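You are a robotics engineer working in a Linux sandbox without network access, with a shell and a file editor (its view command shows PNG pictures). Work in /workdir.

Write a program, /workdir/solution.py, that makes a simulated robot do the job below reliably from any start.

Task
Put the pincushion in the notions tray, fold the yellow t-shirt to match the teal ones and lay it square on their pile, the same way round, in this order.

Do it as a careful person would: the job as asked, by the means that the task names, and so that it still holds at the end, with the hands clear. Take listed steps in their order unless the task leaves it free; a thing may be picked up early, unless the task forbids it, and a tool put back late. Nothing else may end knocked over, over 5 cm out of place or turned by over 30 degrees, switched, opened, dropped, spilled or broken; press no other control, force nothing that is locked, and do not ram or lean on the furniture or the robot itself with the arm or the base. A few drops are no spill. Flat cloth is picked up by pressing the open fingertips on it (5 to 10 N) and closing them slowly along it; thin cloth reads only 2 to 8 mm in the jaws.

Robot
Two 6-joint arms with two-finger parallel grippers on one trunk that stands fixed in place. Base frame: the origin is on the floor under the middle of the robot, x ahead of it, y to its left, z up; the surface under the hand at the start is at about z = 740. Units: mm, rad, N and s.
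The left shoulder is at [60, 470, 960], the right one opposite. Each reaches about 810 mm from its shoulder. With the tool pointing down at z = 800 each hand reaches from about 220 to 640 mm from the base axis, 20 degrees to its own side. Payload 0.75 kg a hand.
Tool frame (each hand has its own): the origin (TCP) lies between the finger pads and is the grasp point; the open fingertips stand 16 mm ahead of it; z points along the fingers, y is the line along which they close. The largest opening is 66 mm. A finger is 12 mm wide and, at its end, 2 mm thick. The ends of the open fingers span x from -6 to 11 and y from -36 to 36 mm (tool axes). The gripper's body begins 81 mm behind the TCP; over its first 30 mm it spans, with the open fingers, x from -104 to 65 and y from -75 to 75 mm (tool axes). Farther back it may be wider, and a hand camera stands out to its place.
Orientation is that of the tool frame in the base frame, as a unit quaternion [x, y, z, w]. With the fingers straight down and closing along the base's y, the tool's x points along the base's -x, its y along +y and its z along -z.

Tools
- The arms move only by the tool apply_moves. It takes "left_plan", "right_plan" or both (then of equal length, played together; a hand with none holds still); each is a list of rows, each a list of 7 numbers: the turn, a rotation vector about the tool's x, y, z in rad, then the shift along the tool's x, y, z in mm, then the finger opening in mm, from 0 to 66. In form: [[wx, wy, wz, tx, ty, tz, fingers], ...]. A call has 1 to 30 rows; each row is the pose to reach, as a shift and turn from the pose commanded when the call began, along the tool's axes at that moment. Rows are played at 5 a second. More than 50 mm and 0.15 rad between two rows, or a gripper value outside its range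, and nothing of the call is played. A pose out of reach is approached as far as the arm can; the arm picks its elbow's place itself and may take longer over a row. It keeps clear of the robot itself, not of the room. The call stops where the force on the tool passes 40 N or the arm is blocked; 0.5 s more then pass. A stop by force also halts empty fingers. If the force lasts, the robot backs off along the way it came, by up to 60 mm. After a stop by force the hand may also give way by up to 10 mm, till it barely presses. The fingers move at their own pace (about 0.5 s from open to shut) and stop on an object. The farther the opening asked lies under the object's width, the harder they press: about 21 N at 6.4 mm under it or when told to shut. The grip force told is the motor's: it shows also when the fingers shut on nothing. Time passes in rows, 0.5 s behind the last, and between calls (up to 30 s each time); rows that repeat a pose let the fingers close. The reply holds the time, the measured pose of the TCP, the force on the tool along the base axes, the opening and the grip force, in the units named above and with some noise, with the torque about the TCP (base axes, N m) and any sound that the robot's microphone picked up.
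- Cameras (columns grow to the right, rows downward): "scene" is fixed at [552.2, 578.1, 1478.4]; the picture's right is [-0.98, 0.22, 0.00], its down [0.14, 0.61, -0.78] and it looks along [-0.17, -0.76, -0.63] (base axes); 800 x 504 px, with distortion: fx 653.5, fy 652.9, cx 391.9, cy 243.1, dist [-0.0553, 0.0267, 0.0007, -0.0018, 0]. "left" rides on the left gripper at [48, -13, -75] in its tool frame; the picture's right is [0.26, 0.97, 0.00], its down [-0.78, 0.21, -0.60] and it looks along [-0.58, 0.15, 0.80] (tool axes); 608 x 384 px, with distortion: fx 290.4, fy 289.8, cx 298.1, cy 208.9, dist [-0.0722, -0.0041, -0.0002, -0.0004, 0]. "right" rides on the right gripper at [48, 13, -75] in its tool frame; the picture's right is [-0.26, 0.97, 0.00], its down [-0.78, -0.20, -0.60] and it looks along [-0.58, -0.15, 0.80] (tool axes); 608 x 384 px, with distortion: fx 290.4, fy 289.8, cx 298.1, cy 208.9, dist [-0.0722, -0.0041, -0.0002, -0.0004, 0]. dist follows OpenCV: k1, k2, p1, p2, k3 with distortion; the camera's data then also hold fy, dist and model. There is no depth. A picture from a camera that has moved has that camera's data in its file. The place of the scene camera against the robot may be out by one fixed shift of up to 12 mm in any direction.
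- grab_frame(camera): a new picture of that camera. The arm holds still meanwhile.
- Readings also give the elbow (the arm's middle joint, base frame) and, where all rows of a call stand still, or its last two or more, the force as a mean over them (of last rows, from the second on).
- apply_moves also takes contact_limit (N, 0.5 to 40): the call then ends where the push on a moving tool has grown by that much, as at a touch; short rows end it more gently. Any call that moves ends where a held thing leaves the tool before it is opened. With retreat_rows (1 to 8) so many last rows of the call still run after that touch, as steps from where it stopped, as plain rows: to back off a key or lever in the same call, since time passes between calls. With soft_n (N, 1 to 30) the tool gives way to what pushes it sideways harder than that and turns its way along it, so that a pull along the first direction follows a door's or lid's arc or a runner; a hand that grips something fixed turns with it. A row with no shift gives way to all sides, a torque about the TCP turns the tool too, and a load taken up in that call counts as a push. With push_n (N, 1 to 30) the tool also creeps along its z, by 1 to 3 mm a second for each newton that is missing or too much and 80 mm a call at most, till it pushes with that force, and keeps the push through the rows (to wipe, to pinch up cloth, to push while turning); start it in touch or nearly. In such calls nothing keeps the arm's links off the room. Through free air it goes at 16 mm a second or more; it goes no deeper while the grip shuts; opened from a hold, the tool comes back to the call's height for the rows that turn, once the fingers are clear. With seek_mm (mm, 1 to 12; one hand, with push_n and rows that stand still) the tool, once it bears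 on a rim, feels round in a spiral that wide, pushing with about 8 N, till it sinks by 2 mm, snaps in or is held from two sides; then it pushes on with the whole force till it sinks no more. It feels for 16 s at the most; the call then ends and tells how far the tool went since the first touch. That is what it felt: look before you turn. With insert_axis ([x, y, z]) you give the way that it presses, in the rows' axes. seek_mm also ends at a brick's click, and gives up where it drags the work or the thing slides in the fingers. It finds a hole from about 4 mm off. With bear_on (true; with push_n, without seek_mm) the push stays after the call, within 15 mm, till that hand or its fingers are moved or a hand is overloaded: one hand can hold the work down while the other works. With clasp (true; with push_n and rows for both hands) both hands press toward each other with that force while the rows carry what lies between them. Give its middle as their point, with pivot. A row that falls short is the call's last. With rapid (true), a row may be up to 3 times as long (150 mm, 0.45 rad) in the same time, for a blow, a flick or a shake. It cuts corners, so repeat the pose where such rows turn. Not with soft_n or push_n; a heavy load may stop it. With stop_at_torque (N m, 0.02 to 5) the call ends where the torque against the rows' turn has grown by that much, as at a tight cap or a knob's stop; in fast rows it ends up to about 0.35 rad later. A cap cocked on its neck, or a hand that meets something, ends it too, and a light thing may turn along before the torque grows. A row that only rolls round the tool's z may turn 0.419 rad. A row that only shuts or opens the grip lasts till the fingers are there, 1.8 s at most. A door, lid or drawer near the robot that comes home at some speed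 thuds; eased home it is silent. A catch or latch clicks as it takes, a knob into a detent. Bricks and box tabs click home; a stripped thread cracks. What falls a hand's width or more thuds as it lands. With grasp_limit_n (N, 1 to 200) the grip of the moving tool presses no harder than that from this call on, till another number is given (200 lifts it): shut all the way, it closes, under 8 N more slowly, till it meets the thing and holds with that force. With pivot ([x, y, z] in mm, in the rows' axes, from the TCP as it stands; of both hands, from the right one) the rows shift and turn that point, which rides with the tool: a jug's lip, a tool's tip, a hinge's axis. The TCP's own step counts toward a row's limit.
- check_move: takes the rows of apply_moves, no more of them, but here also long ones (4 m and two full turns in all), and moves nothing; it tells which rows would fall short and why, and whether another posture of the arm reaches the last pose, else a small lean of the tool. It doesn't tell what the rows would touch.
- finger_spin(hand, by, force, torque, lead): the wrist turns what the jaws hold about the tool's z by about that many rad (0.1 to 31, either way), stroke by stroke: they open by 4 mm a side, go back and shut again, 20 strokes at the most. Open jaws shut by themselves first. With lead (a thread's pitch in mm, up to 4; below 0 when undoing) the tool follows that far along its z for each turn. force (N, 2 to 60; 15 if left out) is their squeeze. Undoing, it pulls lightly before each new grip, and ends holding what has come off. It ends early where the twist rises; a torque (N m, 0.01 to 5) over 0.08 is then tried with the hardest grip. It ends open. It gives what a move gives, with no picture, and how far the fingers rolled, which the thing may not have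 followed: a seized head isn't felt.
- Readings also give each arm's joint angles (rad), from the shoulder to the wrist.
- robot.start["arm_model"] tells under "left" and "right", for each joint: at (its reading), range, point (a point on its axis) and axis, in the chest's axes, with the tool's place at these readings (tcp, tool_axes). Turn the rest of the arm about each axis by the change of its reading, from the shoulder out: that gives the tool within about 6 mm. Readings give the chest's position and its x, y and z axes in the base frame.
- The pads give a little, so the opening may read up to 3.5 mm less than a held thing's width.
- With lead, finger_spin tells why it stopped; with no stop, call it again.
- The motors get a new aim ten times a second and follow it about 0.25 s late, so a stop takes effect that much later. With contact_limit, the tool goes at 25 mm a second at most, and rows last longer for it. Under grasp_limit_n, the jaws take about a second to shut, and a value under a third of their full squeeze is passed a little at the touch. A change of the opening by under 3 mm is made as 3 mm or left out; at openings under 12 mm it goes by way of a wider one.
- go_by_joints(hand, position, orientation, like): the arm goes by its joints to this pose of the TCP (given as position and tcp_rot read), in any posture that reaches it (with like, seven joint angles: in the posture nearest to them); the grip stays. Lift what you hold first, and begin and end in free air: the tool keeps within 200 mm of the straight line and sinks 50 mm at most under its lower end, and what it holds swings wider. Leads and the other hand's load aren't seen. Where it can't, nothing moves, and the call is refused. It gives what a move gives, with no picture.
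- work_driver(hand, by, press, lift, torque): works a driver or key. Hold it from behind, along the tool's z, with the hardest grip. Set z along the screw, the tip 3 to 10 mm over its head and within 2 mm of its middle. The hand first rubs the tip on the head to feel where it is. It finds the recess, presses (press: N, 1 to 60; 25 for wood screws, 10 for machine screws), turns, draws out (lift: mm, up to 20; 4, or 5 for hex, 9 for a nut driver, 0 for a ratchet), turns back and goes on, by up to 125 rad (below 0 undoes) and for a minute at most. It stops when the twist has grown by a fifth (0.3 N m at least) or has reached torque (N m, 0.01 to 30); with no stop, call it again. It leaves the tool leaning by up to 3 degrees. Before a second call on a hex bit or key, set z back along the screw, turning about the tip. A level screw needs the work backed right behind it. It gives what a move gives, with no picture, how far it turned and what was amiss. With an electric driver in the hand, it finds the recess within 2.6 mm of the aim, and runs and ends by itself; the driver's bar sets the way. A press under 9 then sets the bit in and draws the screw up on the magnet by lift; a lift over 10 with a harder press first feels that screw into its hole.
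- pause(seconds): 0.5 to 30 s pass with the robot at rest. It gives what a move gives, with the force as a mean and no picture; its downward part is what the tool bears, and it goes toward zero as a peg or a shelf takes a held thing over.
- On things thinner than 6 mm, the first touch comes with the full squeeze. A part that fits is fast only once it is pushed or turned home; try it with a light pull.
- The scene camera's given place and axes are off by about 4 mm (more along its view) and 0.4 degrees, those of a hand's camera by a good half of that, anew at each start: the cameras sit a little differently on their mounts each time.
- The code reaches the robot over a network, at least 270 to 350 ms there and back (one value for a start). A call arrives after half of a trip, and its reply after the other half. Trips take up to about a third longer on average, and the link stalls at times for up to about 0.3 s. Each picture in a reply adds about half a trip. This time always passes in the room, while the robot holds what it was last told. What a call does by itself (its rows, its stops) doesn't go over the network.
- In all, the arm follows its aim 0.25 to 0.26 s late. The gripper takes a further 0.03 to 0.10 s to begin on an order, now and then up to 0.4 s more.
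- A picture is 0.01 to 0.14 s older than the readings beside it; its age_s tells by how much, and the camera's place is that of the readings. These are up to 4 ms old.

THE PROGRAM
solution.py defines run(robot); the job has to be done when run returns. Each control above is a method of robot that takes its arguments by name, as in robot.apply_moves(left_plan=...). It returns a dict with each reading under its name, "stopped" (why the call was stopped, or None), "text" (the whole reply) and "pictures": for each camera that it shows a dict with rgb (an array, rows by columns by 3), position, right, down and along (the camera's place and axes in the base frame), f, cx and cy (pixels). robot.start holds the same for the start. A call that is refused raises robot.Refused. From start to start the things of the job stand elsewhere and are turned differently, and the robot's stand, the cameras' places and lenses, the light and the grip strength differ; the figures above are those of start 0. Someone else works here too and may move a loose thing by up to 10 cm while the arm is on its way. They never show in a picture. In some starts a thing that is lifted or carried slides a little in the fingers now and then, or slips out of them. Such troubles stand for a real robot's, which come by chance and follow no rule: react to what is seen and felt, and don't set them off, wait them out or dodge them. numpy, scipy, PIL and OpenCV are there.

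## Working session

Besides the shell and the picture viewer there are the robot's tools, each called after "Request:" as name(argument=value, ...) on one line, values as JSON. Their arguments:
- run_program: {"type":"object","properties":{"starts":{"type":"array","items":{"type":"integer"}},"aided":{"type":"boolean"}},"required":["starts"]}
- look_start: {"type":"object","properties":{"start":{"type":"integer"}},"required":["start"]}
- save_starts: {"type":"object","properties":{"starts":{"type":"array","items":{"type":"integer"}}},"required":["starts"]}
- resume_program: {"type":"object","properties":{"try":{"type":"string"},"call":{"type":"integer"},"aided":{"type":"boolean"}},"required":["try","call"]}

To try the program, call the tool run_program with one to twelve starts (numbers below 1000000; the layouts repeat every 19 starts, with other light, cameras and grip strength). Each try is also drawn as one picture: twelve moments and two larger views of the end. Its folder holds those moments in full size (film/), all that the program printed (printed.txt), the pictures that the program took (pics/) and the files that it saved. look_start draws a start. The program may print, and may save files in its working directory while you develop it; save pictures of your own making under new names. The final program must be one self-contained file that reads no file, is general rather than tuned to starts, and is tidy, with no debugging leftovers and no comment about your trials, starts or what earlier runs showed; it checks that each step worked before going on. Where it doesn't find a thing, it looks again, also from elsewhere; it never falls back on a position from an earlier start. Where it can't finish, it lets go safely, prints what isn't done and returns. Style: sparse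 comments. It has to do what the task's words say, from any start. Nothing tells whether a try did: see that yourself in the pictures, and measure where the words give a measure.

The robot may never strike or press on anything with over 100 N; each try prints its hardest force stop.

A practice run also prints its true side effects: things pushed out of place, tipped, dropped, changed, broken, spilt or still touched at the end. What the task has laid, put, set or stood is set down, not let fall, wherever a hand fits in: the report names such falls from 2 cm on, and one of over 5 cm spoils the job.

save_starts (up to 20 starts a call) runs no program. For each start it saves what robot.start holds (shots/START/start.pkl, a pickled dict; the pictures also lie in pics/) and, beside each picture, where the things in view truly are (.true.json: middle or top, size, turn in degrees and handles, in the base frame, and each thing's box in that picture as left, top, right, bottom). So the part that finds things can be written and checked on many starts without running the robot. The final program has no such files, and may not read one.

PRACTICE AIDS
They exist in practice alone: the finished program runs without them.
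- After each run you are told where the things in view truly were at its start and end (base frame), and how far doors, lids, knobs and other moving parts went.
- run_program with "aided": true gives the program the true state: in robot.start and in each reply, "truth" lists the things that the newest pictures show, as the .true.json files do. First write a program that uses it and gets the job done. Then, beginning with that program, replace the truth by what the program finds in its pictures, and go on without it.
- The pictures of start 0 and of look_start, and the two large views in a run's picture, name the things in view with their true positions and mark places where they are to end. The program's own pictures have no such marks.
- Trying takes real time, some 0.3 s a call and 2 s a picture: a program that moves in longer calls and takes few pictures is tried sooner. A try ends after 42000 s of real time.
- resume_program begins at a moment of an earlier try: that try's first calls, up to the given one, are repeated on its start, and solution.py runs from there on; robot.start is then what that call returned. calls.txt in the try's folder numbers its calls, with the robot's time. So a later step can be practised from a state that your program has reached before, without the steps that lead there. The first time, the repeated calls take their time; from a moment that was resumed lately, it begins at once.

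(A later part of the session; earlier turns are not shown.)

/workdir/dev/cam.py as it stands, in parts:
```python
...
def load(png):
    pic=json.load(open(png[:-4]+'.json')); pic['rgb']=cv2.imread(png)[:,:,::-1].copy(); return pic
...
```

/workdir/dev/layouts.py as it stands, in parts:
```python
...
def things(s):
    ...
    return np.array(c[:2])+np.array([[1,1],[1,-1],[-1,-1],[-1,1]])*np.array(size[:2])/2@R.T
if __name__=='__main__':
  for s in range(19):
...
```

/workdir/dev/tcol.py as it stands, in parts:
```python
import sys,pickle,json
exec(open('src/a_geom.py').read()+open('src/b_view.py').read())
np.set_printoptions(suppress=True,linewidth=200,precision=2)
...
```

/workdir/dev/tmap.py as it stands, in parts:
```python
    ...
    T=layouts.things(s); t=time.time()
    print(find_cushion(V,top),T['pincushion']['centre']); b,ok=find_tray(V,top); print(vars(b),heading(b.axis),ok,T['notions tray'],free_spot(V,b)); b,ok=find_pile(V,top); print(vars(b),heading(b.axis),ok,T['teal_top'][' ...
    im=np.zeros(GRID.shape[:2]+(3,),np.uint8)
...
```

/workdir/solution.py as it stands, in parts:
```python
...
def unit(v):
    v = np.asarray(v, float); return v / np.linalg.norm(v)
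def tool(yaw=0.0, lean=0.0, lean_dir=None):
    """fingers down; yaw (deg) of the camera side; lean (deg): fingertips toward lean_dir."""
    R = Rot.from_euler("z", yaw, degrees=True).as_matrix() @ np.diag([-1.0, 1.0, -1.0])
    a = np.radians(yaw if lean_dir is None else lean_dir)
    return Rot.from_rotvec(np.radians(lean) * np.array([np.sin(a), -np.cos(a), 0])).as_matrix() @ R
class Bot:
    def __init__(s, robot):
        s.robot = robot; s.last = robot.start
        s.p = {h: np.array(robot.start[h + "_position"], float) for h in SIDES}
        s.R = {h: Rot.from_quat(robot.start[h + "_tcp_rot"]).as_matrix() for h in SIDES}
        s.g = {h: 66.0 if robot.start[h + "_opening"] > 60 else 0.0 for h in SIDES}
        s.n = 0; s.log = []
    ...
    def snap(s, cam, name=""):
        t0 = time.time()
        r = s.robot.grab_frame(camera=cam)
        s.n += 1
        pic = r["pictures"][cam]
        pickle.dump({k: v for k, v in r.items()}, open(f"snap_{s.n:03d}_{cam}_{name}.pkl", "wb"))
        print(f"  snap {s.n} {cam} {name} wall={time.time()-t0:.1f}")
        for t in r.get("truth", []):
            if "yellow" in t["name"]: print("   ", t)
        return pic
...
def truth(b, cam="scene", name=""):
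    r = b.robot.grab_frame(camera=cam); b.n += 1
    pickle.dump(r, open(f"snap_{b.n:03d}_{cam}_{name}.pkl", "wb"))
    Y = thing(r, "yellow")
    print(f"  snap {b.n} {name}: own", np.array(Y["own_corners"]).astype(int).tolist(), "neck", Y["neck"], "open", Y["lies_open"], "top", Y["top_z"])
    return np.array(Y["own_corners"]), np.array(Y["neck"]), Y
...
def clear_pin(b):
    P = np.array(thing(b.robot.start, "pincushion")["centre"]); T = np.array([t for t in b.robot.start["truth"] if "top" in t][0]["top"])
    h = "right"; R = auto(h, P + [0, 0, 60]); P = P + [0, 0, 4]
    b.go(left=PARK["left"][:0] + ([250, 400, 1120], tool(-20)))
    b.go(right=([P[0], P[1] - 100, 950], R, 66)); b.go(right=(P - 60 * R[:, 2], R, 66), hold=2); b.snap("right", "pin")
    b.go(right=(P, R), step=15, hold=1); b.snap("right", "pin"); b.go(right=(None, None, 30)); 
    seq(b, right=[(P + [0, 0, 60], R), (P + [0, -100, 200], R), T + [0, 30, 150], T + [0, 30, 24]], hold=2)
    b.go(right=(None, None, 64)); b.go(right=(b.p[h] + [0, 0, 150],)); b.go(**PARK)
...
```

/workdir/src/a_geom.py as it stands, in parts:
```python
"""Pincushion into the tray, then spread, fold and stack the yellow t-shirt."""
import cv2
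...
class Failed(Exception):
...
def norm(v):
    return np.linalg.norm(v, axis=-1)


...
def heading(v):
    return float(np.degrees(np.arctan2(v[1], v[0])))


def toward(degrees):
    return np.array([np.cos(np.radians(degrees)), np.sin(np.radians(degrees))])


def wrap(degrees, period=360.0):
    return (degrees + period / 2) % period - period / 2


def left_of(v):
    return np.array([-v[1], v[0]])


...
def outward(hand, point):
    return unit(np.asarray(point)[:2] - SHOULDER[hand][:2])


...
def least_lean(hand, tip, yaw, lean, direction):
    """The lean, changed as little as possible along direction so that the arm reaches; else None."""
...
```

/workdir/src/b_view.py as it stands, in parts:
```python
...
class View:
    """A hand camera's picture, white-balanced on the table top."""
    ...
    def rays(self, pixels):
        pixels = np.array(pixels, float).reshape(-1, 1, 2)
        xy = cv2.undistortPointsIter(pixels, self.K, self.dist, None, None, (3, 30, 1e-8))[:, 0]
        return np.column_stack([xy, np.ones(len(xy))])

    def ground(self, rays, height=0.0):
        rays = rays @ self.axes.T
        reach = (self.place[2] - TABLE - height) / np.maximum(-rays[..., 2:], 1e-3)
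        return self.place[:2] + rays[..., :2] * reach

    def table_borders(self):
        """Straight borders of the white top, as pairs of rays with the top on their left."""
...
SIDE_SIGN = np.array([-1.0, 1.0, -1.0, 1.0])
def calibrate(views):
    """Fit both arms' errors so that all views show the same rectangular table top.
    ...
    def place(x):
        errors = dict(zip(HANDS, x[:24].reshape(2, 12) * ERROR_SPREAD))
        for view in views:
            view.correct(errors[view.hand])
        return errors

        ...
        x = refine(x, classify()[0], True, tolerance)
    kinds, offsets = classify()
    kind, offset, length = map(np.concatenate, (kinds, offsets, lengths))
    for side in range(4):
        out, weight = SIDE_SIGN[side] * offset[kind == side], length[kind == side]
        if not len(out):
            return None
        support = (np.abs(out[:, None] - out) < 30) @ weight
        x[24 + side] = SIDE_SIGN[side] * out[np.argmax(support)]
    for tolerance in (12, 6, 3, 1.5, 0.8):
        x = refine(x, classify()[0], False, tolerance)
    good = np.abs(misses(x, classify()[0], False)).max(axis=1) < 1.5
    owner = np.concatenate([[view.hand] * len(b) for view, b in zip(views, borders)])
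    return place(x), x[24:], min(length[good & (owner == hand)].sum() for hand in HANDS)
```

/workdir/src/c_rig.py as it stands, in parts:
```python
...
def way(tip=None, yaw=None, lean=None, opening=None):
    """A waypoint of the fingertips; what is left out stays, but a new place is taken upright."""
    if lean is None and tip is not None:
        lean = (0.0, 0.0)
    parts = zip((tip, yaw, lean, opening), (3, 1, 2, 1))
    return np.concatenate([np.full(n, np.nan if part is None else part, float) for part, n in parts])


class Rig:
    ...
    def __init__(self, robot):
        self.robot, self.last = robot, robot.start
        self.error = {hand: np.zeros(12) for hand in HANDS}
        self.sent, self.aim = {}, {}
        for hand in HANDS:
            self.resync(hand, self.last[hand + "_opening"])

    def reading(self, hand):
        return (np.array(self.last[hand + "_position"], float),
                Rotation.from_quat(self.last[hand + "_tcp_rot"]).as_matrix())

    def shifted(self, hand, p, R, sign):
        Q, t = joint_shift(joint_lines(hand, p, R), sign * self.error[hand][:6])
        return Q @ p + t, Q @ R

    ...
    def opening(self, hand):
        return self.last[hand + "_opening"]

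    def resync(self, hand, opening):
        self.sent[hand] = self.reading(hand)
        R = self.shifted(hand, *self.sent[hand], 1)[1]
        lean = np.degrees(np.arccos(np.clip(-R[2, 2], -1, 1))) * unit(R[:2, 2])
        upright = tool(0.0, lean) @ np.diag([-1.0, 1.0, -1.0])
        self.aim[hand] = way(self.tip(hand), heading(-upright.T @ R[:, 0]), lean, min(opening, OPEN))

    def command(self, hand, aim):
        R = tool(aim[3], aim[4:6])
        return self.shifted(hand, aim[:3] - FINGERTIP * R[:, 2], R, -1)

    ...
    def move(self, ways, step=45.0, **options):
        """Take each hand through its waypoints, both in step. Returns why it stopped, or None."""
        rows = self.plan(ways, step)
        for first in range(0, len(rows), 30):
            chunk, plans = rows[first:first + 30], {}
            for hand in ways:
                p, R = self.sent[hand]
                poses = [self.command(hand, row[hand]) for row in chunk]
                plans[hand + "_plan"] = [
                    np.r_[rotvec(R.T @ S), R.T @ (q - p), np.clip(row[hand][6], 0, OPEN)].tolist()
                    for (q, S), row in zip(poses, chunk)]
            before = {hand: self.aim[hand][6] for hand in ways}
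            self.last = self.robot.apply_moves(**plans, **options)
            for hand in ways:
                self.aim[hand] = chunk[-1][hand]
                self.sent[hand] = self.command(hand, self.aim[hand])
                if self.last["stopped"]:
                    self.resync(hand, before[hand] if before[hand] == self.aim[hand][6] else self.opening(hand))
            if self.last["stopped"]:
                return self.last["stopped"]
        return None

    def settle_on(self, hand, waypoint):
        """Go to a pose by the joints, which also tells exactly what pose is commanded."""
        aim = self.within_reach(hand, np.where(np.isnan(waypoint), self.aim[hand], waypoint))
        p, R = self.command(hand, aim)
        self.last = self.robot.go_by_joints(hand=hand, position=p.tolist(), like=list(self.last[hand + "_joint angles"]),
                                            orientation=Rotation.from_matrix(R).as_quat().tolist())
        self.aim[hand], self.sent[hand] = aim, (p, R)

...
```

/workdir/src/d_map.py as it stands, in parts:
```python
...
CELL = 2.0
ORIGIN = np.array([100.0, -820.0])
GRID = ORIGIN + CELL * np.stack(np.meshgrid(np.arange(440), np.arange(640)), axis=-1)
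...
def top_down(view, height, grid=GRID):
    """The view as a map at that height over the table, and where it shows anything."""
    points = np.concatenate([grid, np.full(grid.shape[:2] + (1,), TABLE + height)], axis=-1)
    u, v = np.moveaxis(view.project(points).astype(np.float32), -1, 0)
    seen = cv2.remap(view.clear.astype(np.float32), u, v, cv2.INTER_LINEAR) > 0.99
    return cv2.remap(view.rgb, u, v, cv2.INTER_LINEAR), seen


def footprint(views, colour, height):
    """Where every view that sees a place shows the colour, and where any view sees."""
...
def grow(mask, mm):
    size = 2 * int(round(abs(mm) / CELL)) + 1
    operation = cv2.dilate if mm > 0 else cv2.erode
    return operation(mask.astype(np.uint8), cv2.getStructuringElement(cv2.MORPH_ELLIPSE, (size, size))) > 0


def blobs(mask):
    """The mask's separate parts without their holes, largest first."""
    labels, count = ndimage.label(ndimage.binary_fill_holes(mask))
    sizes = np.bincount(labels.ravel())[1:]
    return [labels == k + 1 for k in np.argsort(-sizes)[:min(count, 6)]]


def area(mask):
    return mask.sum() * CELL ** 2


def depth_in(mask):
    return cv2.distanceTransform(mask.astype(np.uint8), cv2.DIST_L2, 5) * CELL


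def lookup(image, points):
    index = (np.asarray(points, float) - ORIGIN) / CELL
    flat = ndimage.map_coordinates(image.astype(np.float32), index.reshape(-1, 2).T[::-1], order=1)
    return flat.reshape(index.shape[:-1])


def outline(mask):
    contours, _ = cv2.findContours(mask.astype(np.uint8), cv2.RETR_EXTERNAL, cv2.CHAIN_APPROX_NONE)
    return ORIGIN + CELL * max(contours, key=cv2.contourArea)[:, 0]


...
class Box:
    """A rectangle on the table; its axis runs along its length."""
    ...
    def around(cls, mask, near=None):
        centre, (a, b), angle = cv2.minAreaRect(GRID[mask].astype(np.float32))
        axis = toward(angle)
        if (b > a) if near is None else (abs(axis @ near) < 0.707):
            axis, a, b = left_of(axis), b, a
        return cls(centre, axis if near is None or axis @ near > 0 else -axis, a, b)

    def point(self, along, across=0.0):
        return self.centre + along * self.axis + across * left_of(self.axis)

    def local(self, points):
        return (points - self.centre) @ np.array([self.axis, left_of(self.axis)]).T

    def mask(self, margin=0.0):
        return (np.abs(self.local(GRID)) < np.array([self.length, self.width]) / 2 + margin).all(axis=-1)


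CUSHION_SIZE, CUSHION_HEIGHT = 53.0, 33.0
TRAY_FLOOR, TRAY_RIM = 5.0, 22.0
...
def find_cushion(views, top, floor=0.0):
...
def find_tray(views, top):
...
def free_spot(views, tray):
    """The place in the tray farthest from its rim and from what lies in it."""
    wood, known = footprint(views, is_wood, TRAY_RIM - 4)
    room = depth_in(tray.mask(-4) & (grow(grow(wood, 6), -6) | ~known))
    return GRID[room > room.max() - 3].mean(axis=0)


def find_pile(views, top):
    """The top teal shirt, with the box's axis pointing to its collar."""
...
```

View /workdir/tmp/m1.png

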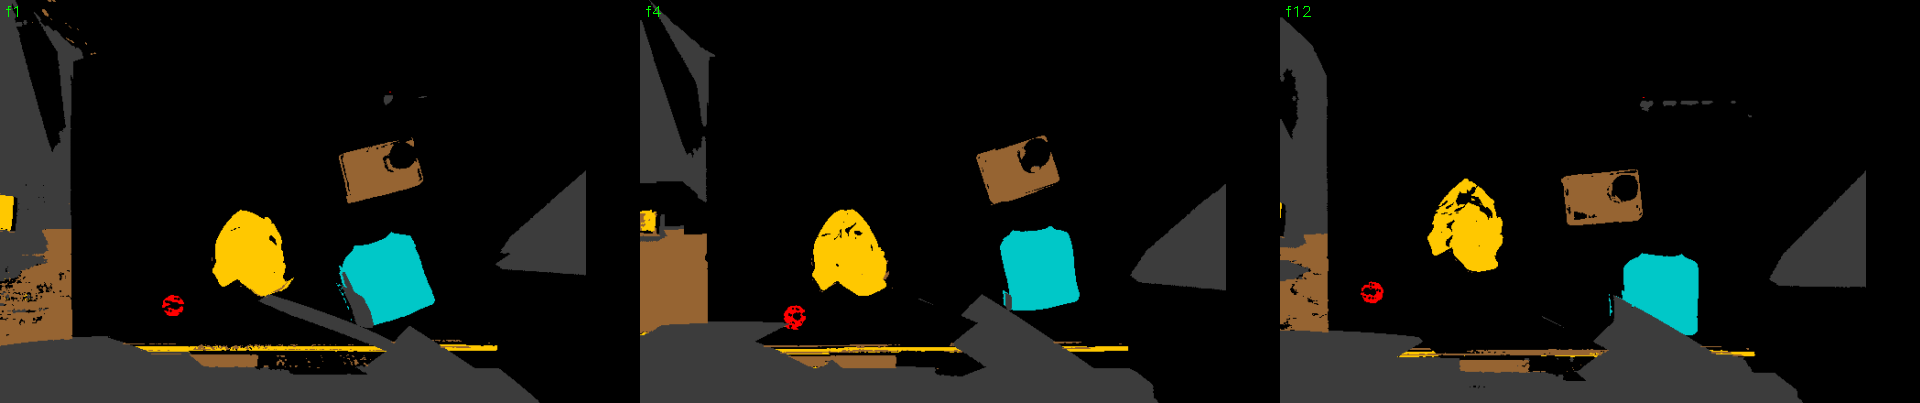

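```bash
cd /workdir && sed -i 's/return (b < 0.58 \* g) \& (g > 0.55/return (b < 0.66 * g) \& (g > 0.55/' src/d_map.py && cat > src/f_job.py <<'E'
# ---------------------------------------------------------------- the job

# Fingertip place, yaw and lean toward that yaw, for pictures of the table's borders.
SURVEY = {
    "left": [((290, 190, 1065), 0, -20), ((440, 150, 985), 10, 20), ((360, 170, 1095), -70, 5),
             ((330, 60, 950), -115, -15), ((290, -10, 965), -40, 0)],
    "right": [((320, -400, 1095), 30, -15), ((460, -330, 1135), -30, 15), ((300, -410, 985), -40, -20),
              ((330, -400, 1015), 80, -25), ((310, -120, 1055), 110, -20), ((410, -60, 965), 70, 25)],
}
OVERLOOK = {hand: way((352, 175 * SIGN[hand], 1188), -2 * SIGN[hand], (-14, -24 * SIGN[hand]), OPEN) for hand in HANDS}
ASIDE = {hand: way((270, 300 * SIGN[hand], 1130), -20 * SIGN[hand], None, OPEN) for hand in HANDS}
PRESS = 9.0
CLEAR = 135.0


def other(hand):
    return HANDS[hand == "left"]


class Job:
    def __init__(self, robot):
        self.rig = Rig(robot)
        self.pile = self.tray = None

    def survey(self):
        rig = self.rig
        for hand in HANDS:
            rig.settle_on(hand, ASIDE[hand])
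        views = []
        for hand in HANDS:
            for tip, yaw, lean in SURVEY[hand]:
                rig.move({hand: [way(tip, yaw, lean * toward(yaw))]})
                views.append(rig.view(hand))
            rig.move({hand: [ASIDE[hand]]})
        views += self.overlook()
        fit = calibrate(views)
        if fit is None or fit[2] < 500:
            raise Failed("the table's borders were not found")
        rig.error, self.sides = fit[:2]
        near, far, right, left = self.sides
        self.top = ((GRID > [near + 3, right + 8]) & (GRID < [far - 8, left - 2])).all(axis=-1)
        self.cushion = find_cushion(views, self.top)[0]
        self.tray = find_tray(views, self.top)[0]
        self.pile = find_pile(views, self.top)[0]
        return views

    def rise(self, hand, height):
        aim = self.rig.aim[hand]
        return way((*aim[:2], max(aim[2], TABLE + height)), lean=aim[4:6])

    def overlook(self):
        self.rig.move({hand: [self.rise(hand, 70), OVERLOOK[hand]] for hand in HANDS})
        return [self.rig.view(hand) for hand in HANDS]

    def look_at(self, hand, xy, height, yaw=None):
        """A picture with the place in the clear part of the view, just ahead of the fingers."""
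        yaw = heading(outward(hand, xy)) if yaw is None else yaw
        lean = -12 * toward(yaw)
        for back in np.arange(0.0, 200.0, 10.0):
            tip = at(xy - (0.3 * height + back) * toward(yaw), height)
            tip[0] = max(tip[0], 230.0)
            found = least_lean(hand, tip, yaw, lean, outward(hand, tip))
            if found is not None and norm(found - lean) < 12 + back / 5:
                break
        self.rig.move({hand: [self.rise(hand, CLEAR), way(tip, yaw, lean, OPEN)]})
        return self.rig.view(hand)

    def miss(self, hand):
        """How far the fingertips have stopped from their aim, sideways."""
        return np.clip(self.rig.tip(hand) - self.rig.aim[hand][:3], -9, 9) * [1, 1, 0]

    # ------------------------------------------------------------ pincushion

    def cushion_lean(self, hand, xy):
        out = outward(hand, xy)
        return least_lean(hand, at(xy, 4), heading(out), np.zeros(2), out)

    def take_cushion(self, hand):
        rig = self.rig
        for _ in range(4):
            xy, lean = self.cushion, self.cushion_lean(hand, self.cushion)
            if lean is None:
                return False
            yaw = heading(outward(hand, xy))
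            along = tool(yaw, lean)[:, 2]
            grip = at(xy, CUSHION_HEIGHT / 2) + 11 * along
            over = grip - 75 * along
            rig.move({hand: [self.rise(hand, CLEAR), way(at(over, CLEAR), yaw, lean, OPEN), way(over, yaw, lean)]})
            self.cushion = find_cushion([rig.view(hand)], self.top)[0]
            if self.cushion is None:
                return False
            if norm(self.cushion - xy) < 12:
                break
        grip[:2] += self.cushion - xy
        rig.move({hand: [way(grip - 40 * along - self.miss(hand), yaw, lean)]}, step=18)
        off = np.clip(rig.tip(hand) - (grip - 40 * along), -8, 8)
        rig.move({hand: [way(rig.aim[hand][:3] + 40 * along - off, yaw, lean), way(opening=30)]}, step=14)
        self.grip_height = rig.tip(hand)[2] - TABLE
        if rig.opening(hand) > 38:
            return True
        rig.move({hand: [way(opening=OPEN), self.rise(hand, CLEAR)]})
        return False

    def set_cushion(self, hand, xy, floor):
        rig = self.rig
        out = outward(hand, xy)
        goal = at(xy, floor + self.grip_height - 1)
        lean = least_lean(hand, goal, heading(out), min(norm(rig.aim[hand][4:6]), 20) * out, out)
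        goal += 11 * tool(heading(out), lean)[:, 2] * [1, 1, 0]
        if rig.move({hand: [self.rise(hand, CLEAR), way(at(goal, CLEAR), heading(out), lean), way(goal + 35 * UP, lean=lean)]}):
            return
        off = np.clip(rig.tip(hand) - rig.aim[hand][:3], -8, 8)
        rig.move({hand: [way(goal - off, lean=lean)]}, step=12)
        rig.move({hand: [way(opening=64), way(goal - off + 40 * UP, lean=lean)]}, step=20)

    def relay_spot(self, views):
        taken = footprint(views, is_yellow, 10)[0] | self.pile.mask() | self.tray.mask()
        free = grow(self.top, -35) & ~grow(taken & self.top, 62)
        strain = np.maximum(norm(GRID - SHOULDER["right"][:2]), norm(GRID - SHOULDER["left"][:2]) - 20)
        return GRID[free][np.argmin(strain[free])]

    def put_cushion_away(self):
        rig = self.rig
        for _ in range(7):
            views = self.overlook()
            self.cushion = find_cushion(views, self.top)[0]
            if self.cushion is None or norm(self.cushion - self.tray.centre) < 150:
                views = [self.look_at("right", self.tray.centre, 230)]
                self.tray = find_tray(views, self.top)[0] or self.tray
                self.cushion = find_cushion(views, self.top, TRAY_FLOOR)[0]
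                if self.cushion is None:
                    continue
                if lookup(self.tray.mask(-22), self.cushion) > 0.5:
                    return
            lean = self.cushion_lean("right", self.cushion)
            hand = "right" if lean is not None and norm(lean) <= 32 else "left"
            rig.move({other(hand): [ASIDE[other(hand)]]})
            if hand == "left":
                spot, floor = self.relay_spot(views), 0.0
            else:
                seen = [self.look_at("right", self.tray.centre, 230)]
                self.tray = find_tray(seen, self.top)[0] or self.tray
                spot, floor = free_spot(seen, self.tray), TRAY_FLOOR
            if self.take_cushion(hand):
                self.set_cushion(hand, spot, floor)
        raise Failed("the pincushion is not in the tray")

    # ------------------------------------------------------------ cloth

    def see_shirt(self):
        self.views = self.overlook()
        yellow, self.known = footprint(self.views, is_yellow, 5)
        parts = blobs(grow(grow(yellow & self.top & ~self.tray.mask(5), -2), 2))
        if not parts or area(parts[0]) < 8000:
            raise Failed("the yellow t-shirt was not found")
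        self.shirt = parts[0]
        return self.shirt

    def pinch(self, grips, opening=36.0, floor=0.0, clear=70.0):
        """grips: hand -> (place, yaw, lean across the jaws). Presses the fingertips down and shuts them."""
        rig, goals = self.rig, {}
        for hand, (xy, yaw, tilt) in grips.items():
            tip = at(xy, floor - PRESS + opening / 4 * abs(np.sin(np.radians(tilt))))
            away = heading(outward(hand, xy))
            for share in (0.0, 0.25, 0.5, 0.75, 1.0):
                facing = yaw + share * wrap(away - yaw)
                lean = least_lean(hand, tip, facing, tilt * left_of(toward(facing)), toward(facing))
                if lean is not None and abs(lean @ toward(facing)) < 30 + 15 * share:
                    break
            if lean is None:
                return False
            goals[hand] = way(tip, facing, lean, opening)

        def above(hand, height):
            return goals[hand] + np.eye(7)[2] * height

        rig.move({hand: [self.rise(hand, clear), above(hand, clear + PRESS), above(hand, 30)] for hand in grips})
        for hand in grips:
            goals[hand][:3] -= self.miss(hand)
        shut = np.linspace(opening, 0, 5)[1:]
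        rig.move({hand: [goals[hand], above(hand, -0.5)] + [np.r_[above(hand, 0.5 * k)[:6], gap] for k, gap in enumerate(shut)]
                  + [above(hand, 2)[:6].tolist() + [0.0]] * 2 for hand in grips}, step=16)
        return all(rig.opening(hand) > 0.8 for hand in grips)

    def release(self, hands, opening=40.0):
        aims = self.rig.aim
        self.rig.move({hand: [way(aims[hand][:3] + lift * UP, lean=aims[hand][4:6], opening=opening)
                              for lift in (1, 2, 4, 25, 60)] for hand in hands})

    def inset(self, point, depth):
        near = self.shirt & (norm(GRID - point) < 40)
        return point + depth * unit(GRID[near].mean(axis=0) - point)

    def free_width(self, x_from, x_to):
        """The right and left bounds of the free table between two distances from the robot."""
        taken = (self.pile.mask(6) | self.tray.mask()) & (GRID[..., 0] > x_from) & (GRID[..., 0] < x_to)
        return (GRID[taken][:, 1].max() if taken.any() else self.sides[2]), self.sides[3]


E
cat > dev/hooks.py <<'E'
import time, pickle, os, traceback
np.set_printoptions(suppress=True, linewidth=220, precision=1)
T0 = time.time(); DEV = dict(n=0, truth={}, calls=0)
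def log(*a):
    with open("log.txt", "a") as f: print(*a, file=f)
def show(m): return np.ascontiguousarray(np.swapaxes(m, 0, 1)[::-1, ::-1])
class Spy:
    def __init__(s, robot): s.r = robot; s.start = robot.start; s.Refused = robot.Refused; s.note(robot.start)
    def note(s, r):
        for t in r.get("truth", []) or []:
            n = t["name"]
            if "teal" in n: n = "teal_top" if t["centre"][2] > 760 else "teal_low"
            if n == "notions tray" and "top" not in t: continue
            DEV["truth"][n] = t
        if "t" in r: DEV["t"] = r["t"]
        return r
    def __getattr__(s, k):
        def f(**kw):
            DEV["calls"] += 1
            return s.note(getattr(s.r, k)(**kw))
        return f
_move = Rig.move
def move(self, ways, step=45.0, **o):
    r = _move(self, ways, step, **o)
    log(f"  c{DEV['calls']} t={self.last['t']:.1f} w={time.time()-T0:.0f}", *[f"| {h[0]} {self.aim[h].round().astype(int).tolist()} err {self.tip(h)-self.aim[h][:3]} F {np.array(self.last[h+'_ft_force']).round().astype(int)} op {self.opening(h)}" for h in ways], r or "")
    return r
Rig.move = move
_view = Rig.view
def view(self, hand):
    v = _view(self, hand); DEV["n"] += 1; v.n = DEV["n"]
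    pickle.dump(dict(hand=hand, place=v.place, axes=v.axes, K=v.K, dist=v.dist, R=v.R, lines=v.lines, read_place=v.read_place, read_axes=v.read_axes,
                     jpg=cv2.imencode(".png", np.clip(v.rgb * 180, 0, 255).astype(np.uint8))[1], truth=dict(DEV["truth"]), call=DEV["calls"]), open(f"v{v.n:03d}_{hand}.pkl", "wb"))
    return v
Rig.view = view
def mosaic(views, height=5):
    acc = np.zeros(GRID.shape[:2] + (3,), np.float32); W = np.zeros(GRID.shape[:2], np.float32)
    for v in views:
        rgb, seen = top_down(v, height); w = seen * (1.0 / (60 + norm(GRID - v.place[:2]))) ** 6 * 1e14 * np.minimum(depth_in(seen), 20) * np.where(rgb.max(2) < .28, 1e-3, 1)
        acc += rgb * w[..., None]; W += w
    return np.clip(acc / np.maximum(W, 1e-20)[..., None] * 225, 0, 255).astype(np.uint8)[:, :, ::-1].copy()
def shot(job, name, marks=(), views=None, height=5, box=(170, 770, -290, 370), lines=()):
    im = mosaic(views or job.views, height); px = lambda p: tuple(int(round(c)) for c in (np.asarray(p[:2]) - ORIGIN) / CELL)
    Y = DEV["truth"].get("yellow t-shirt")
    if Y:
        for c, col in zip(Y["own_corners"] + [Y["neck"]], [(255, 0, 0), (255, 200, 0), (0, 0, 255), (255, 0, 255), (0, 160, 0)]): cv2.circle(im, px(c), 2, col, -1)
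    for m in marks: cv2.drawMarker(im, px(m), (0, 0, 0), cv2.MARKER_TILTED_CROSS, 6)
    for l in lines: cv2.polylines(im, [np.array([px(p) for p in l])], True, (200, 0, 0), 1)
    a, b = px(box[::2]), px(box[1::2]); im = show(im[max(a[1], 0):b[1], max(a[0], 0):b[0]])
    DEV["s"] = DEV.get("s", 0) + 1; cv2.imwrite(f"m{DEV['s']:02d}_{name}.png", im)
    log(f"SHOT {DEV['s']} {name} c{DEV['calls']} v{DEV['n']}", {k: Y[k] for k in ("own_corners", "neck", "lies_open", "top_z", "corners")} if Y else "")
def scene(job, name):
    r = job.rig.robot.grab_frame(camera="scene"); DEV["s"] = DEV.get("s", 0) + 1
    cv2.imwrite(f"s{DEV['s']:02d}_{name}.png", r["pictures"]["scene"]["rgb"][:, :, ::-1])
    Y = DEV["truth"].get("yellow t-shirt")
    log(f"SCENE {DEV['s']} {name} c{DEV['calls']}", {k: Y[k] for k in ("own_corners", "neck", "top_z")} if Y else "")
def layout(robot):
    return int(np.argmin(norm(np.array(STARTS) - robot.start["left_position"])))
STARTS = [[288.4,18.2,1037.7],[347.8,56.5,970.0],[342.8,85.1,1005.0],[285.6,46.8,1056.9],[351.0,38.0,1004.6],[347.5,64.6,1024.0],[340.4,94.2,1029.4],[351.7,21.0,969.2],[336.0,109.4,1001.5],[286.6,39.9,1045.4],[341.7,88.3,970.6],[327.7,132.1,1031.3],[321.6,147.2,1045.0],[331.7,122.3,1008.4],[344.3,75.4,970.4],[333.5,116.2,1030.3],[324.5,141.7,1061.6],[338.0,103.2,971.2],[275.7,86.8,1047.9]]
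def run(robot):
    job = Job(Spy(robot))
    try: experiment(job, layout(robot))
    except Exception:
        log(traceback.format_exc()); print(traceback.format_exc()[-300:])
    print("wall", round(time.time() - T0), "t", DEV.get("t"))
E
cat > dev/x1.py <<'E'
def own(): return np.array(DEV["truth"]["yellow t-shirt"]["own_corners"])[:, :2]
def which(p): d = norm(own() - p); return f"{['hem0','hem1','A','B'][d.argmin()]}@{d.min():.0f}"
def tip_of_heap(job):
    o = outline(job.shirt); core = grow(grow(job.shirt, -44), 44)
    out = lookup(depth_in(~core), o)
    return o[np.argmax(out + 0.1 * o[:, 1])]
def out_grip(hand, xy): return (xy, heading(outward(hand, xy)), 0)
def stretch_lay(job, gap, yc, x0, x1, high, low=35):
    rig = job.rig; now = {h: rig.aim[h] for h in HANDS}
    xm = np.mean([now[h][0] for h in HANDS]); span = min(norm(now["left"][:2] - now["right"][:2]), gap)
    P = lambda h, x, g, z: way((x, yc + SIGN[h] * g / 2, TABLE + z), -20 * SIGN[h])
    r = rig.move({h: [job.rise(h, 40), P(h, min(xm, 560), span - 25, 200), P(h, (x0 + xm) / 2, gap, high), P(h, x0, gap, high)] for h in HANDS})
    log("gap", gap, norm(rig.tip("left") - rig.tip("right"))); scene(job, "hang2")
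    r = r or rig.move({h: [P(h, x1, gap - 5, low), P(h, x1, gap - 20, 14)] for h in HANDS})
    job.release(HANDS); return r
def experiment(job, L):
    rig = job.rig; T = DEV["truth"]
    N = L in (8, 6, 13, 9, 12); collar_grip = L in (17, 6, 14, 9)
    views = job.survey(); near, far, right, left = job.sides
    log("sides", job.sides, "err", {h: np.r_[np.degrees(e[:9]), e[9:]] for h, e in rig.error.items()})
    log("cushion", job.cushion, T["pincushion"]["centre"], "tray", job.tray.centre, T["notions tray"]["top"], "pile", vars(job.pile), T["teal_top"])
    job.put_cushion_away()
    log("cushion", job.cushion, T["pincushion"]["centre"], "tray", vars(job.tray), T["notions tray"]["top"])
    v = [job.look_at("right", job.pile.centre, 300, yaw) for yaw in (0, 50)]; job.pile = find_pile(v, job.top)[0]; log("pile", vars(job.pile), T["teal_top"])
    job.see_shirt(); A = tip_of_heap(job); shot(job, "heap", [A]); log("tip", which(A))
    lo, hi = job.free_width(near, 520); yc = max(0, lo + 235); log("free", lo, hi, yc)
    log("pinch", job.pinch({"left": out_grip("left", job.inset(A, 10))}, clear=120))
    lo = max(lo + 55, -190); hi = min(hi - 50, 290); x = max(near + 130, 370)
    if N:
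        rig.move({"left": [job.rise("left", 120), way((x + 40, lo + 30, 1290))]}); scene(job, "hang1")
        rig.move({"left": [way((x, hi, 775))]})
    else:
        rig.move({"left": [job.rise("left", 120), way((x + 20, hi, 1290))]}); scene(job, "hang1")
        rig.move({"left": [way((x, lo, 770))]})
    held = rig.tip("left")[:2]; job.release(["left"])
    for attempt in range(3):
        job.see_shirt(); o = outline(job.shirt)
        if attempt == 0:
            a = o[np.argmax(norm(o - held))]; b = o[np.argmax(norm(o - a))]
        else:
            C = own(); onrim = norm(C[:2, None] - o).min(axis=1); log("hem", norm(C[0] - C[1]), onrim)
            if norm(C[0] - C[1]) > 215 and onrim.max() < 25: break
            a, b = C[2], C[3]
        a, b = sorted([a, b], key=lambda p: -p[1]); shot(job, "line", [a, b]); log("ends", which(a), which(b), norm(a - b))
        ga, gb = job.inset(a, 10), job.inset(b, 10)
        log("pinch", job.pinch({"left": out_grip("left", ga), "right": out_grip("right", gb)}, clear=80))
        stretch_lay(job, min(norm(ga - gb) + 25, 430), yc, 650, near + 75, 400)
    for attempt in range(2):
        job.see_shirt(); C = own(); a, b = sorted([C[0], C[1]], key=lambda p: -p[1]); shot(job, "hem", [a, b])
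        ga, gb = job.inset(a, 12), job.inset(b, 12)
        log("pinch", job.pinch({"left": (ga, -15, 0), "right": (gb, 15, 0)}, clear=70))
        if N:
            yc = max(0, job.free_width(near + 230, near + 420)[0] + 235); stretch_lay(job, 275, yc, 690, near + 30, 440, 25)
        else: stretch_lay(job, 275, yc, near - 15, near + 410, 440, 25)
        job.see_shirt(); shot(job, "flat"); log("area", area(job.shirt))
        if T["yellow t-shirt"]["lies_open"] > 0.8 or N: break
    C = own(); hem = (C[0] + C[1]) / 2; u = left_of(unit(C[0] - C[1])); u = u * np.sign(u @ (GRID[job.shirt].mean(axis=0) - hem))
    v = left_of(u) * np.sign(left_of(u)[1]); W = lambda a, b: hem + a * u + b * v
    loc = lambda P: (P - hem) @ np.array([u, v]).T
    yaw0 = heading(-left_of(v)); F = 86
    def fold(h, xy, to, apex, tilt=0):
        ok = job.pinch({h: (xy, yaw0, tilt)}, clear=60); log("fold pinch", ok)
        rig.move({h: [job.rise(h, 12), way(at(xy + .3 * (to - xy), apex)), way(at(xy + .65 * (to - xy), apex)), way(at(to, 16))]}, step=30); job.release([h], 30)
    for h in HANDS:
        sg = SIGN[h]; o = loc(outline(job.shirt)); side = o[(o[:, 1] * sg > 0)]
        e = (side[(side[:, 0] > 10) & (side[:, 0] < 50), 1] * sg).max(); sl = side[side[:, 1] * sg > (side[:, 1] * sg).max() - 18].mean(axis=0); log("edge", e, "sleeve", sl)
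        rig.move({other(h): [job.rise(other(h), 70), ASIDE[other(h)]]})
        fold(h, W(22, sg * (e - 6)), W(22, sg * (2 * F - e + 6)), 40)
        s = abs(sl[1]); fold(h, W(sl[0], sg * s), W(sl[0], sg * (2 * F - s)), 0.75 * (s - F))
        job.see_shirt(); shot(job, "side_" + h)
    o = loc(outline(job.shirt)); Ln = o[:, 0].max(); band = o[(o[:, 0] > 5) & (o[:, 0] < 50)]; e = {"left": band[:, 1].max(), "right": band[:, 1].min()}; log("strip", Ln, e, o[:, 1].min(), o[:, 1].max())
    g = {h: e[h] - SIGN[h] * 10 for h in HANDS}
    log("pinch", job.pinch({h: (W(20, g[h]), yaw0, -18 * SIGN[h]) for h in HANDS}, clear=60))
    end = Ln - 15 - 20; lean = {h: -18 * SIGN[h] * v for h in HANDS}
    rig.move({h: [job.rise(h, 15)] + [way(at(W(20 + f * (end - 20), g[h]), z), lean=lean[h]) for f, z in ((.25, 110), (.5, 150), (.8, 100), (1, 28))] for h in HANDS}, step=35)
    scene(job, "half"); job.release(HANDS, 30)
    job.see_shirt(); B = Box.around(job.shirt, near=u); shot(job, "packet"); log("packet", vars(B))
    rig.move({"left": [ASIDE["left"]]})
    sg = 1 if collar_grip else -1; o = B.local(outline(job.shirt)); mid = o[(abs(o[:, 1]) < 15) & (o[:, 0] * sg > 0)]; edge = abs(mid[:, 0]).mean()
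    into = -sg * B.axis; yaw = wrap(heading(into) - 90, 180) % 180
    grip = B.point(sg * (edge - (12 if collar_grip else 6))); tilt = 15 * np.sign(into @ left_of(toward(yaw)))
    log("pinch", job.pinch({"right": (grip, yaw, tilt)}, opening=56, clear=70))
    d = sg * job.pile.axis; end = job.pile.centre + d * (edge - 8)
    yaw1 = rig.aim["right"][3] + wrap(heading(d) - heading(into)); yaw1 = wrap(yaw1); log("yaw", yaw, yaw1)
    rig.move({"right": [job.rise("right", 20), way(at(grip + 40 * into, 140)), way(at(grip + 80 * into, 265))]}, step=35); scene(job, "packet_up")
    rig.move({"right": [way(at(end - 215 * d, 265), yaw1)]}, step=35); scene(job, "packet_over")
    rig.move({"right": [way(at(end - 190 * d, 225)), way(at(end, 62))]}, step=30); scene(job, "packet_down"); job.release(["right"], 40)
    job.views = [job.look_at("right", job.pile.centre, 300, yaw) for yaw in (0, 50)]; c = job.pile.centre
    shot(job, "end", height=50, box=(c[0] - 200, c[0] + 200, c[1] - 220, c[1] + 220), lines=[[job.pile.point(a * 99.5, b * 90) for a, b in ((1, 1), (1, -1), (-1, -1), (-1, 1))]])
    job.overlook()
E
cat > dev/build.sh <<'E'
#!/bin/sh
cd /workdir; cat src/[a-y]_*.py dev/hooks.py "$@" > solution.py; python3 -c "import ast;ast.parse(open('solution.py').read())"; wc -l solution.py
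E
chmod +x dev/build.sh; dev/build.sh dev/x1.py
```

```text
902 solution.py
```

```bash
cd /workdir && cat > dev/fake.py <<'E'
"""kinematic stand-in: checks row limits, draws flat things"""
import sys,os,pickle,numpy as np,cv2
from scipy.spatial.transform import Rotation as Rot
sys.path.insert(0,'/workdir/dev'); os.chdir('/workdir'); import layouts, calib1
class Fake:
    class Refused(Exception): pass
    def __init__(s,n,shape):
        s.start=pickle.load(open(f'/workdir/shots/{n}/start.pkl','rb')); s.T=layouts.things(n); s.T.update({k:v for k,v in layouts.things(n+19).items() if k not in s.T})
        s.p={};s.R={};s.g={};s.m={}; s.t=0; s.shape=shape; s.hold=None; s.rays={}
        for h in('left','right'):
            s.p[h]=np.array(s.start[h+'_position']);s.R[h]=Rot.from_quat(s.start[h+'_tcp_rot']).as_matrix();s.g[h]=66; c=s.start['pictures'][h]
            s.m[h]=s.R[h].T@(c['position']-s.p[h]),s.R[h].T@np.array([c['right'],c['down'],c['along']]).T
            uv=np.stack(np.meshgrid(np.arange(608),np.arange(384)),-1).reshape(-1,2); s.rays[h]=calib1.rays(dict(c,right=np.eye(3)[0],down=np.eye(3)[1],along=np.eye(3)[2]),uv).reshape(384,608,3)
        tr=s.T['notions tray']['top']; s.near=tr[0]-375; s.left=np.clip(tr[1]+670,255,385); s.pin=np.array(s.T['pincushion']['centre'][:2]); s.start['truth']=s.truth()
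    def truth(s):
        s.T['yellow t-shirt']['own_corners']=[[*s.poly()[i],741] for i in s.shape[1]]
        return list(s.T.values())
    def poly(s): return np.array(s.shape[0],float)+[s.near,0]
    def reply(s):
        r={'stopped':None,'text':'','t':s.t}
        for h in s.p: r.update({h+'_position':s.p[h].tolist(),h+'_tcp_rot':Rot.from_matrix(s.R[h]).as_quat().tolist(),h+'_opening':max(s.g[h],50 if s.hold==h else 3),h+'_ft_force':[0,0,0],h+'_joint angles':[0]*7})
        return r
    def go_by_joints(s,hand,position,orientation,like): s.p[hand]=np.array(position);s.R[hand]=Rot.from_quat(orientation).as_matrix(); s.t+=3; return s.reply()
    def pause(s,seconds): s.t+=seconds; return s.reply()
    def apply_moves(s,**k):
        ns={len(v) for n,v in k.items() if n.endswith('_plan')}; assert len(ns)==1 and 1<=min(ns)<=30; s.t+=.85+.2*min(ns); f=3 if k.get('rapid') else 1
        for h in s.p:
            if h+'_plan' not in k: continue
            P=np.array(k[h+'_plan']); assert np.isfinite(P).all(); Q=np.vstack([np.zeros(7),P]); assert np.linalg.norm(np.diff(Q[:,3:6],axis=0),axis=1).max()<=50*f
            r=Rot.from_rotvec(Q[:,:3]); assert (r[:-1].inv()*r[1:]).magnitude().max()<=.15*f; assert P[:,6].min()>=0 and P[:,6].max()<=66
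            s.p[h]=s.p[h]+s.R[h]@P[-1,3:6]; s.R[h]=s.R[h]@r[-1].as_matrix(); s.g[h]=P[-1,6]
            if s.g[h]<50 and s.p[h][2]<775 and np.linalg.norm(s.p[h][:2]-s.pin)<12: s.hold=h
            if s.hold==h: s.pin=s.p[h][:2].copy(); s.hold=h if s.g[h]<55 else None
        return s.reply()
    def grab_frame(s,camera):
        s.t+=.4; c=dict(s.start['pictures'][camera])
        if camera!='scene':
            h=camera; o=s.p[h]+s.R[h]@s.m[h][0]; A=s.R[h]@s.m[h][1]; c.update(position=o,right=A[:,0],down=A[:,1],along=A[:,2]); d=s.rays[h]@A.T
            im=np.zeros((384,608,3),np.float32)+[120,90,80]
            def draw(poly,z,col):
                m=np.zeros((1500,1100),np.uint8); cv2.fillPoly(m,[np.int32((np.array(poly)+[0,900])*16)],255,shift=4); P=(o[:2]+d[...,:2]*(o[2]-z)/np.maximum(-d[...,2:],1e-3)+[0,900]).astype(np.float32)
                a=cv2.remap(m,P[...,0],P[...,1],1)[...,None]/255.; im[:]=im*(1-a)+a*col
            circ=lambda c,r:np.array(c[:2])+r*np.array([[np.cos(a),np.sin(a)] for a in np.arange(0,6.28,.2)])
            draw([[s.near,s.left],[s.near+663,s.left],[s.near+663,s.left-1000],[s.near,s.left-1000]],740,[220,220,220]); draw(s.poly(),743,[200,165,70])
            t=s.T['notions tray']; draw(layouts.box(t['top'],[170,110],t['yaw']),758,[190,160,112]); a=np.radians(t['yaw']); draw(circ(np.array(t['top'][:2])+48*np.array([np.cos(a),np.sin(a)]),24),758,[220,220,220])
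            t=s.T['teal_top']; draw(layouts.box(t['centre'],t['size'],t['yaw']),776,[80,125,128]); a=np.radians(t['yaw']+90); draw(circ(np.array(t['centre'][:2])+60*np.array([np.cos(a),np.sin(a)]),15),776,[60,95,98])
            draw(circ(s.pin,26),758,[110,45,42]); c['rgb']=cv2.GaussianBlur(im,(0,0),.8).astype(np.uint8)
        return {'pictures':{camera:c},'truth':s.truth(),'stopped':None,'text':''}
T=np.array([[0,145],[230,145],[255,200],[340,225],[380,50],[365,0],[380,-50],[340,-225],[255,-200],[230,-145],[0,-145]])
SH={'N':(T+[30,50],[0,10,3,7]),'F':(T*[-1,1]+[410,30],[0,10,3,7])}
if __name__=='__main__':
    for n in map(int,sys.argv[2:]):
        os.chdir('/workdir'); r=Fake(n,SH[sys.argv[1]]); os.system(f'rm -rf tmp/fake; mkdir -p tmp/fake'); g={}; exec(compile(open('solution.py').read(),'/workdir/solution.py','exec'),g); os.chdir('tmp/fake'); print('start',n); g['run'](r)
E
time python3 dev/fake.py N 8; cut -c1-230 tmp/fake/log.txt | tail -70
```

```text
start 8
eriment
    log("cushion", job.cushion, T["pincushion"]["centre"], "tray", job.tray.centre, T["notions tray"]["top"], "pile", vars(job.pile), T["teal_top"])
                                                                   ^^^^^^^^^^^^^^^
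AttributeError: 'NoneType' object has no attribute 'centre'

wall 5 t 44.099999999999994
  c3 t=7.7 w=0 | l [290, 190, 1065, 0, -20, 0, 66] err [0. 0. 0.] F [0 0 0] op 66.0 
  c5 t=10.1 w=0 | l [440, 150, 985, 10, 20, 3, 66] err [0. 0. 0.] F [0 0 0] op 66.0 
  c7 t=13.6 w=0 | l [360, 170, 1095, -70, 2, -5, 66] err [0. 0. 0.] F [0 0 0] op 66.0 
  c9 t=16.2 w=0 | l [330, 60, 950, -115, 6, 14, 66] err [ 0. -0.  0.] F [0 0 0] op 66.0 
  c11 t=19.5 w=1 | l [290, -10, 965, -40, 0, 0, 66] err [-0. -0.  0.] F [0 0 0] op 66.0 
  c13 t=22.3 w=1 | l [270, 300, 1130, -20, 0, 0, 66] err [0. 0. 0.] F [0 0 0] op 66.0 
  c14 t=23.8 w=1 | r [320, -400, 1095, 30, -13, -7, 66] err [0. 0. 0.] F [0 0 0] op 66.0 
  c16 t=26.8 w=1 | r [460, -330, 1135, -30, 13, -7, 66] err [0. 0. 0.] F [0 0 0] op 66.0 
  c18 t=29.2 w=1 | r [300, -410, 985, -40, -15, 13, 66] err [0. 0. 0.] F [0 0 0] op 66.0 
  c20 t=33.7 w=1 | r [330, -400, 1015, 80, -4, -25, 66] err [0. 0. 0.] F [0 0 0] op 66.0 
  c22 t=36.3 w=1 | r [310, -120, 1055, 110, 7, -19, 66] err [ 0. -0.  0.] F [0 0 0] op 66.0 
  c24 t=39.2 w=2 | r [410, -60, 965, 70, 9, 23, 66] err [ 0. -0.  0.] F [0 0 0] op 66.0 
  c26 t=42.0 w=2 | r [270, -300, 1130, 20, 0, 0, 66] err [0. 0. 0.] F [0 0 0] op 66.0 
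  c27 t=44.1 w=2 | l [352, 175, 1188, -2, -14, -24, 66] err [-0.  0.  0.] F [0 0 0] op 66.0 | r [352, -175, 1188, 2, -14, 24, 66] err [0. 0. 0.] F [0 0 0] op 66.0 
sides [ 272.8  302.6 -717.6  -96.4] err {'left': array([-0. ,  0.2, -0.2, -0. ,  0. , -0.1, -0.1, -0.1, -0. ,  0.4,  0.2,  0. ]), 'right': array([ 0.1,  0.2, -0.2, -0.2,  0.1,  0.1, -0.1, -0. , -0. , -0.4,  0.2,  0.5])}
Traceback (most recent call last):
  File "/workdir/solution.py", line 809, in run
    try: experiment(job, layout(robot))
         ~~~~~~~~~~^^^^^^^^^^^^^^^^^^^^
  File "/workdir/solution.py", line 833, in experiment
    log("cushion", job.cushion, T["pincushion"]["centre"], "tray", job.tray.centre, T["notions tray"]["top"], "pile", vars(job.pile), T["teal_top"])
                                                                   ^^^^^^^^^^^^^^^
AttributeError: 'NoneType' object has no attribute 'centre'

real	0m6.835s
user	0m5.545s
sys	0m1.126s
```

```bash
cd /workdir && python3 - <<'E'
s=open('src/b_view.py').read()
s=s.replace('''        x[24 + side] = SIDE_SIGN[side] * out[np.argmax(support)]
''','''        outermost = out[support > 0.3 * support.max()].max()
        x[24 + side] = SIDE_SIGN[side] * out[np.argmax(support * (out > outermost - 80))]
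''')
open('src/b_view.py','w').write(s)
s=open('src/c_rig.py').read()
s=s.replace('''            self.resync(hand, self.last[hand + "_opening"])
''','''            self.adopt(hand, self.reading(hand), self.opening(hand))
''')
s=s.replace('''    def resync(self, hand, opening):
        self.sent[hand] = self.reading(hand)
        R = self.shifted(hand, *self.sent[hand], 1)[1]
''','''    def adopt(self, hand, pose, opening):
        """Take a pose, in the robot's own terms, as the commanded one."""
        self.sent[hand] = pose
        p, R = self.shifted(hand, *pose, 1)
''').replace("way(self.tip(hand), heading(-upright","way(p + FINGERTIP * R[:, 2], heading(-upright")
s=s.replace('''                    self.resync(hand, before[hand] if before[hand] == self.aim[hand][6] else self.opening(hand))''','''                    kept = before[hand] == self.aim[hand][6]
                    self.adopt(hand, self.reading(hand), before[hand] if kept else self.opening(hand))''')
s=s.replace('''    def command(self''','''    def set_errors(self, errors):
        self.error = errors
        for hand in HANDS:
            self.adopt(hand, self.sent[hand], self.aim[hand][6])

    def command(self''')
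open('src/c_rig.py','w').write(s)
s=open('src/f_job.py').read()
s=s.replace("        rig.error, self.sides = fit[:2]\n        near, far, right, left = self.sides","        rig.set_errors(fit[0])\n        near, far, right, left = self.sides = fit[1]")
open('src/f_job.py','w').write(s)
E
dev/build.sh dev/x1.py; time python3 dev/fake.py N 8; cut -c1-230 tmp/fake/log.txt | tail -n +15 | sed 's/err \[[^]]*\] F \[0 0 0\]//g'
```

```text
910 solution.py
start 8
eriment
    log("cushion", job.cushion, T["pincushion"]["centre"], "tray", job.tray.centre, T["notions tray"]["top"], "pile", vars(job.pile), T["teal_top"])
                                                                   ^^^^^^^^^^^^^^^
AttributeError: 'NoneType' object has no attribute 'centre'

wall 5 t 44.099999999999994
sides [ 272.8  302.5 -716.1  283.7] err {'left': array([ 0. ,  0.2, -0.1, -0. , -0.1,  0. ,  0. ,  0. ,  0. ,  0.2, -0.1,  0.1]), 'right': array([-0. ,  0. , -0. ,  0. , -0. , -0. , -0. , -0. , -0. , -0.1,  0. , -0. ])}
Traceback (most recent call last):
  File "/workdir/solution.py", line 817, in run
    try: experiment(job, layout(robot))
         ~~~~~~~~~~^^^^^^^^^^^^^^^^^^^^
  File "/workdir/solution.py", line 841, in experiment
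    log("cushion", job.cushion, T["pincushion"]["centre"], "tray", job.tray.centre, T["notions tray"]["top"], "pile", vars(job.pile), T["teal_top"])
                                                                   ^^^^^^^^^^^^^^^
AttributeError: 'NoneType' object has no attribute 'centre'

real	0m6.782s
user	0m5.856s
sys	0m0.972s
```

```bash
cd /workdir && cat > dev/loadv.py <<'E'
import pickle,glob,sys
exec(''.join(open(f).read() for f in sorted(glob.glob('/workdir/src/[a-y]_*.py'))))
_h=open('/workdir/dev/hooks.py').read(); exec(_h[_h.index('def mosaic'):_h.index('def shot')]); exec(_h[_h.index('def show'):_h.index('class Spy')])
np.set_printoptions(suppress=True,linewidth=200,precision=1)
def loadv(f):
    d=pickle.load(open(f,'rb')); v=View.__new__(View); v.__dict__.update(d); v.rgb=cv2.imdecode(d['jpg'],1).astype(np.float32)/180
    m=np.zeros(v.rgb.shape[:2],np.uint8)
    for o in FINGERS[v.hand]: cv2.fillPoly(m,[np.array(o)],1)
    v.clear=m==0; return v
def views(run,ns=None): return [loadv(f) for f in sorted(glob.glob(run+'/v[0-9]*.pkl')) if ns is None or int(f.split('/')[-1][1:4]) in ns]
def vimg(v): return np.clip(v.rgb*220,0,255).astype(np.uint8)[:,:,::-1].copy()
def tile(ims,cols,f):
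    H=max(i.shape[0] for i in ims); W=max(i.shape[1] for i in ims); ims=[cv2.copyMakeBorder(i,0,H-i.shape[0],0,W-i.shape[1],0) for i in ims]
    while len(ims)%cols: ims.append(ims[0]*0)
    cv2.imwrite(f,np.vstack([np.hstack(ims[i:i+cols]) for i in range(0,len(ims),cols)]))
E
python3 - <<'E'
exec(open('dev/loadv.py').read())
for v in views('tmp/fake'):
    b=v.table_borders(); e=v.ground(b); L=norm(b[:,1]-b[:,0])*290
    print(v.hand,[(int(heading(-left_of(x[1]-x[0]))),*x.mean(0).astype(int).tolist(),int(l)) for x,l in zip(e,L) if x.mean(0)[0]>880 or x.mean(0)[1]<-690])
E
```

```text
left []
left []
left [(-89, 605, -715, 201)]
left []
left []
right []
right [(-89, 602, -716, 338)]
right []
right [(-90, 616, -716, 49)]
right []
right []
left []
right [(0, 935, 5, 205)]
```

```bash
cd /workdir && python3 - <<'E'
exec(open('dev/loadv.py').read())
ims=[]
for v in views('tmp/fake'):
    im=cv2.undistort(vimg(v),v.K,v.dist); im[cv2.undistort(v.clear.astype(np.uint8),v.K,v.dist)==0,0]=0
    for b in v.table_borders():
        q=(b@v.K.T)[:,:2].astype(int); cv2.arrowedLine(im,tuple(map(int,q[0])),tuple(map(int,q[1])),(0,0,255),2,tipLength=.05)
    ims.append(cv2.resize(im,None,fx=.5,fy=.5,interpolation=cv2.INTER_AREA))
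tile(ims,5,'tmp/m1.png')
E
```

```text
(no output)
```

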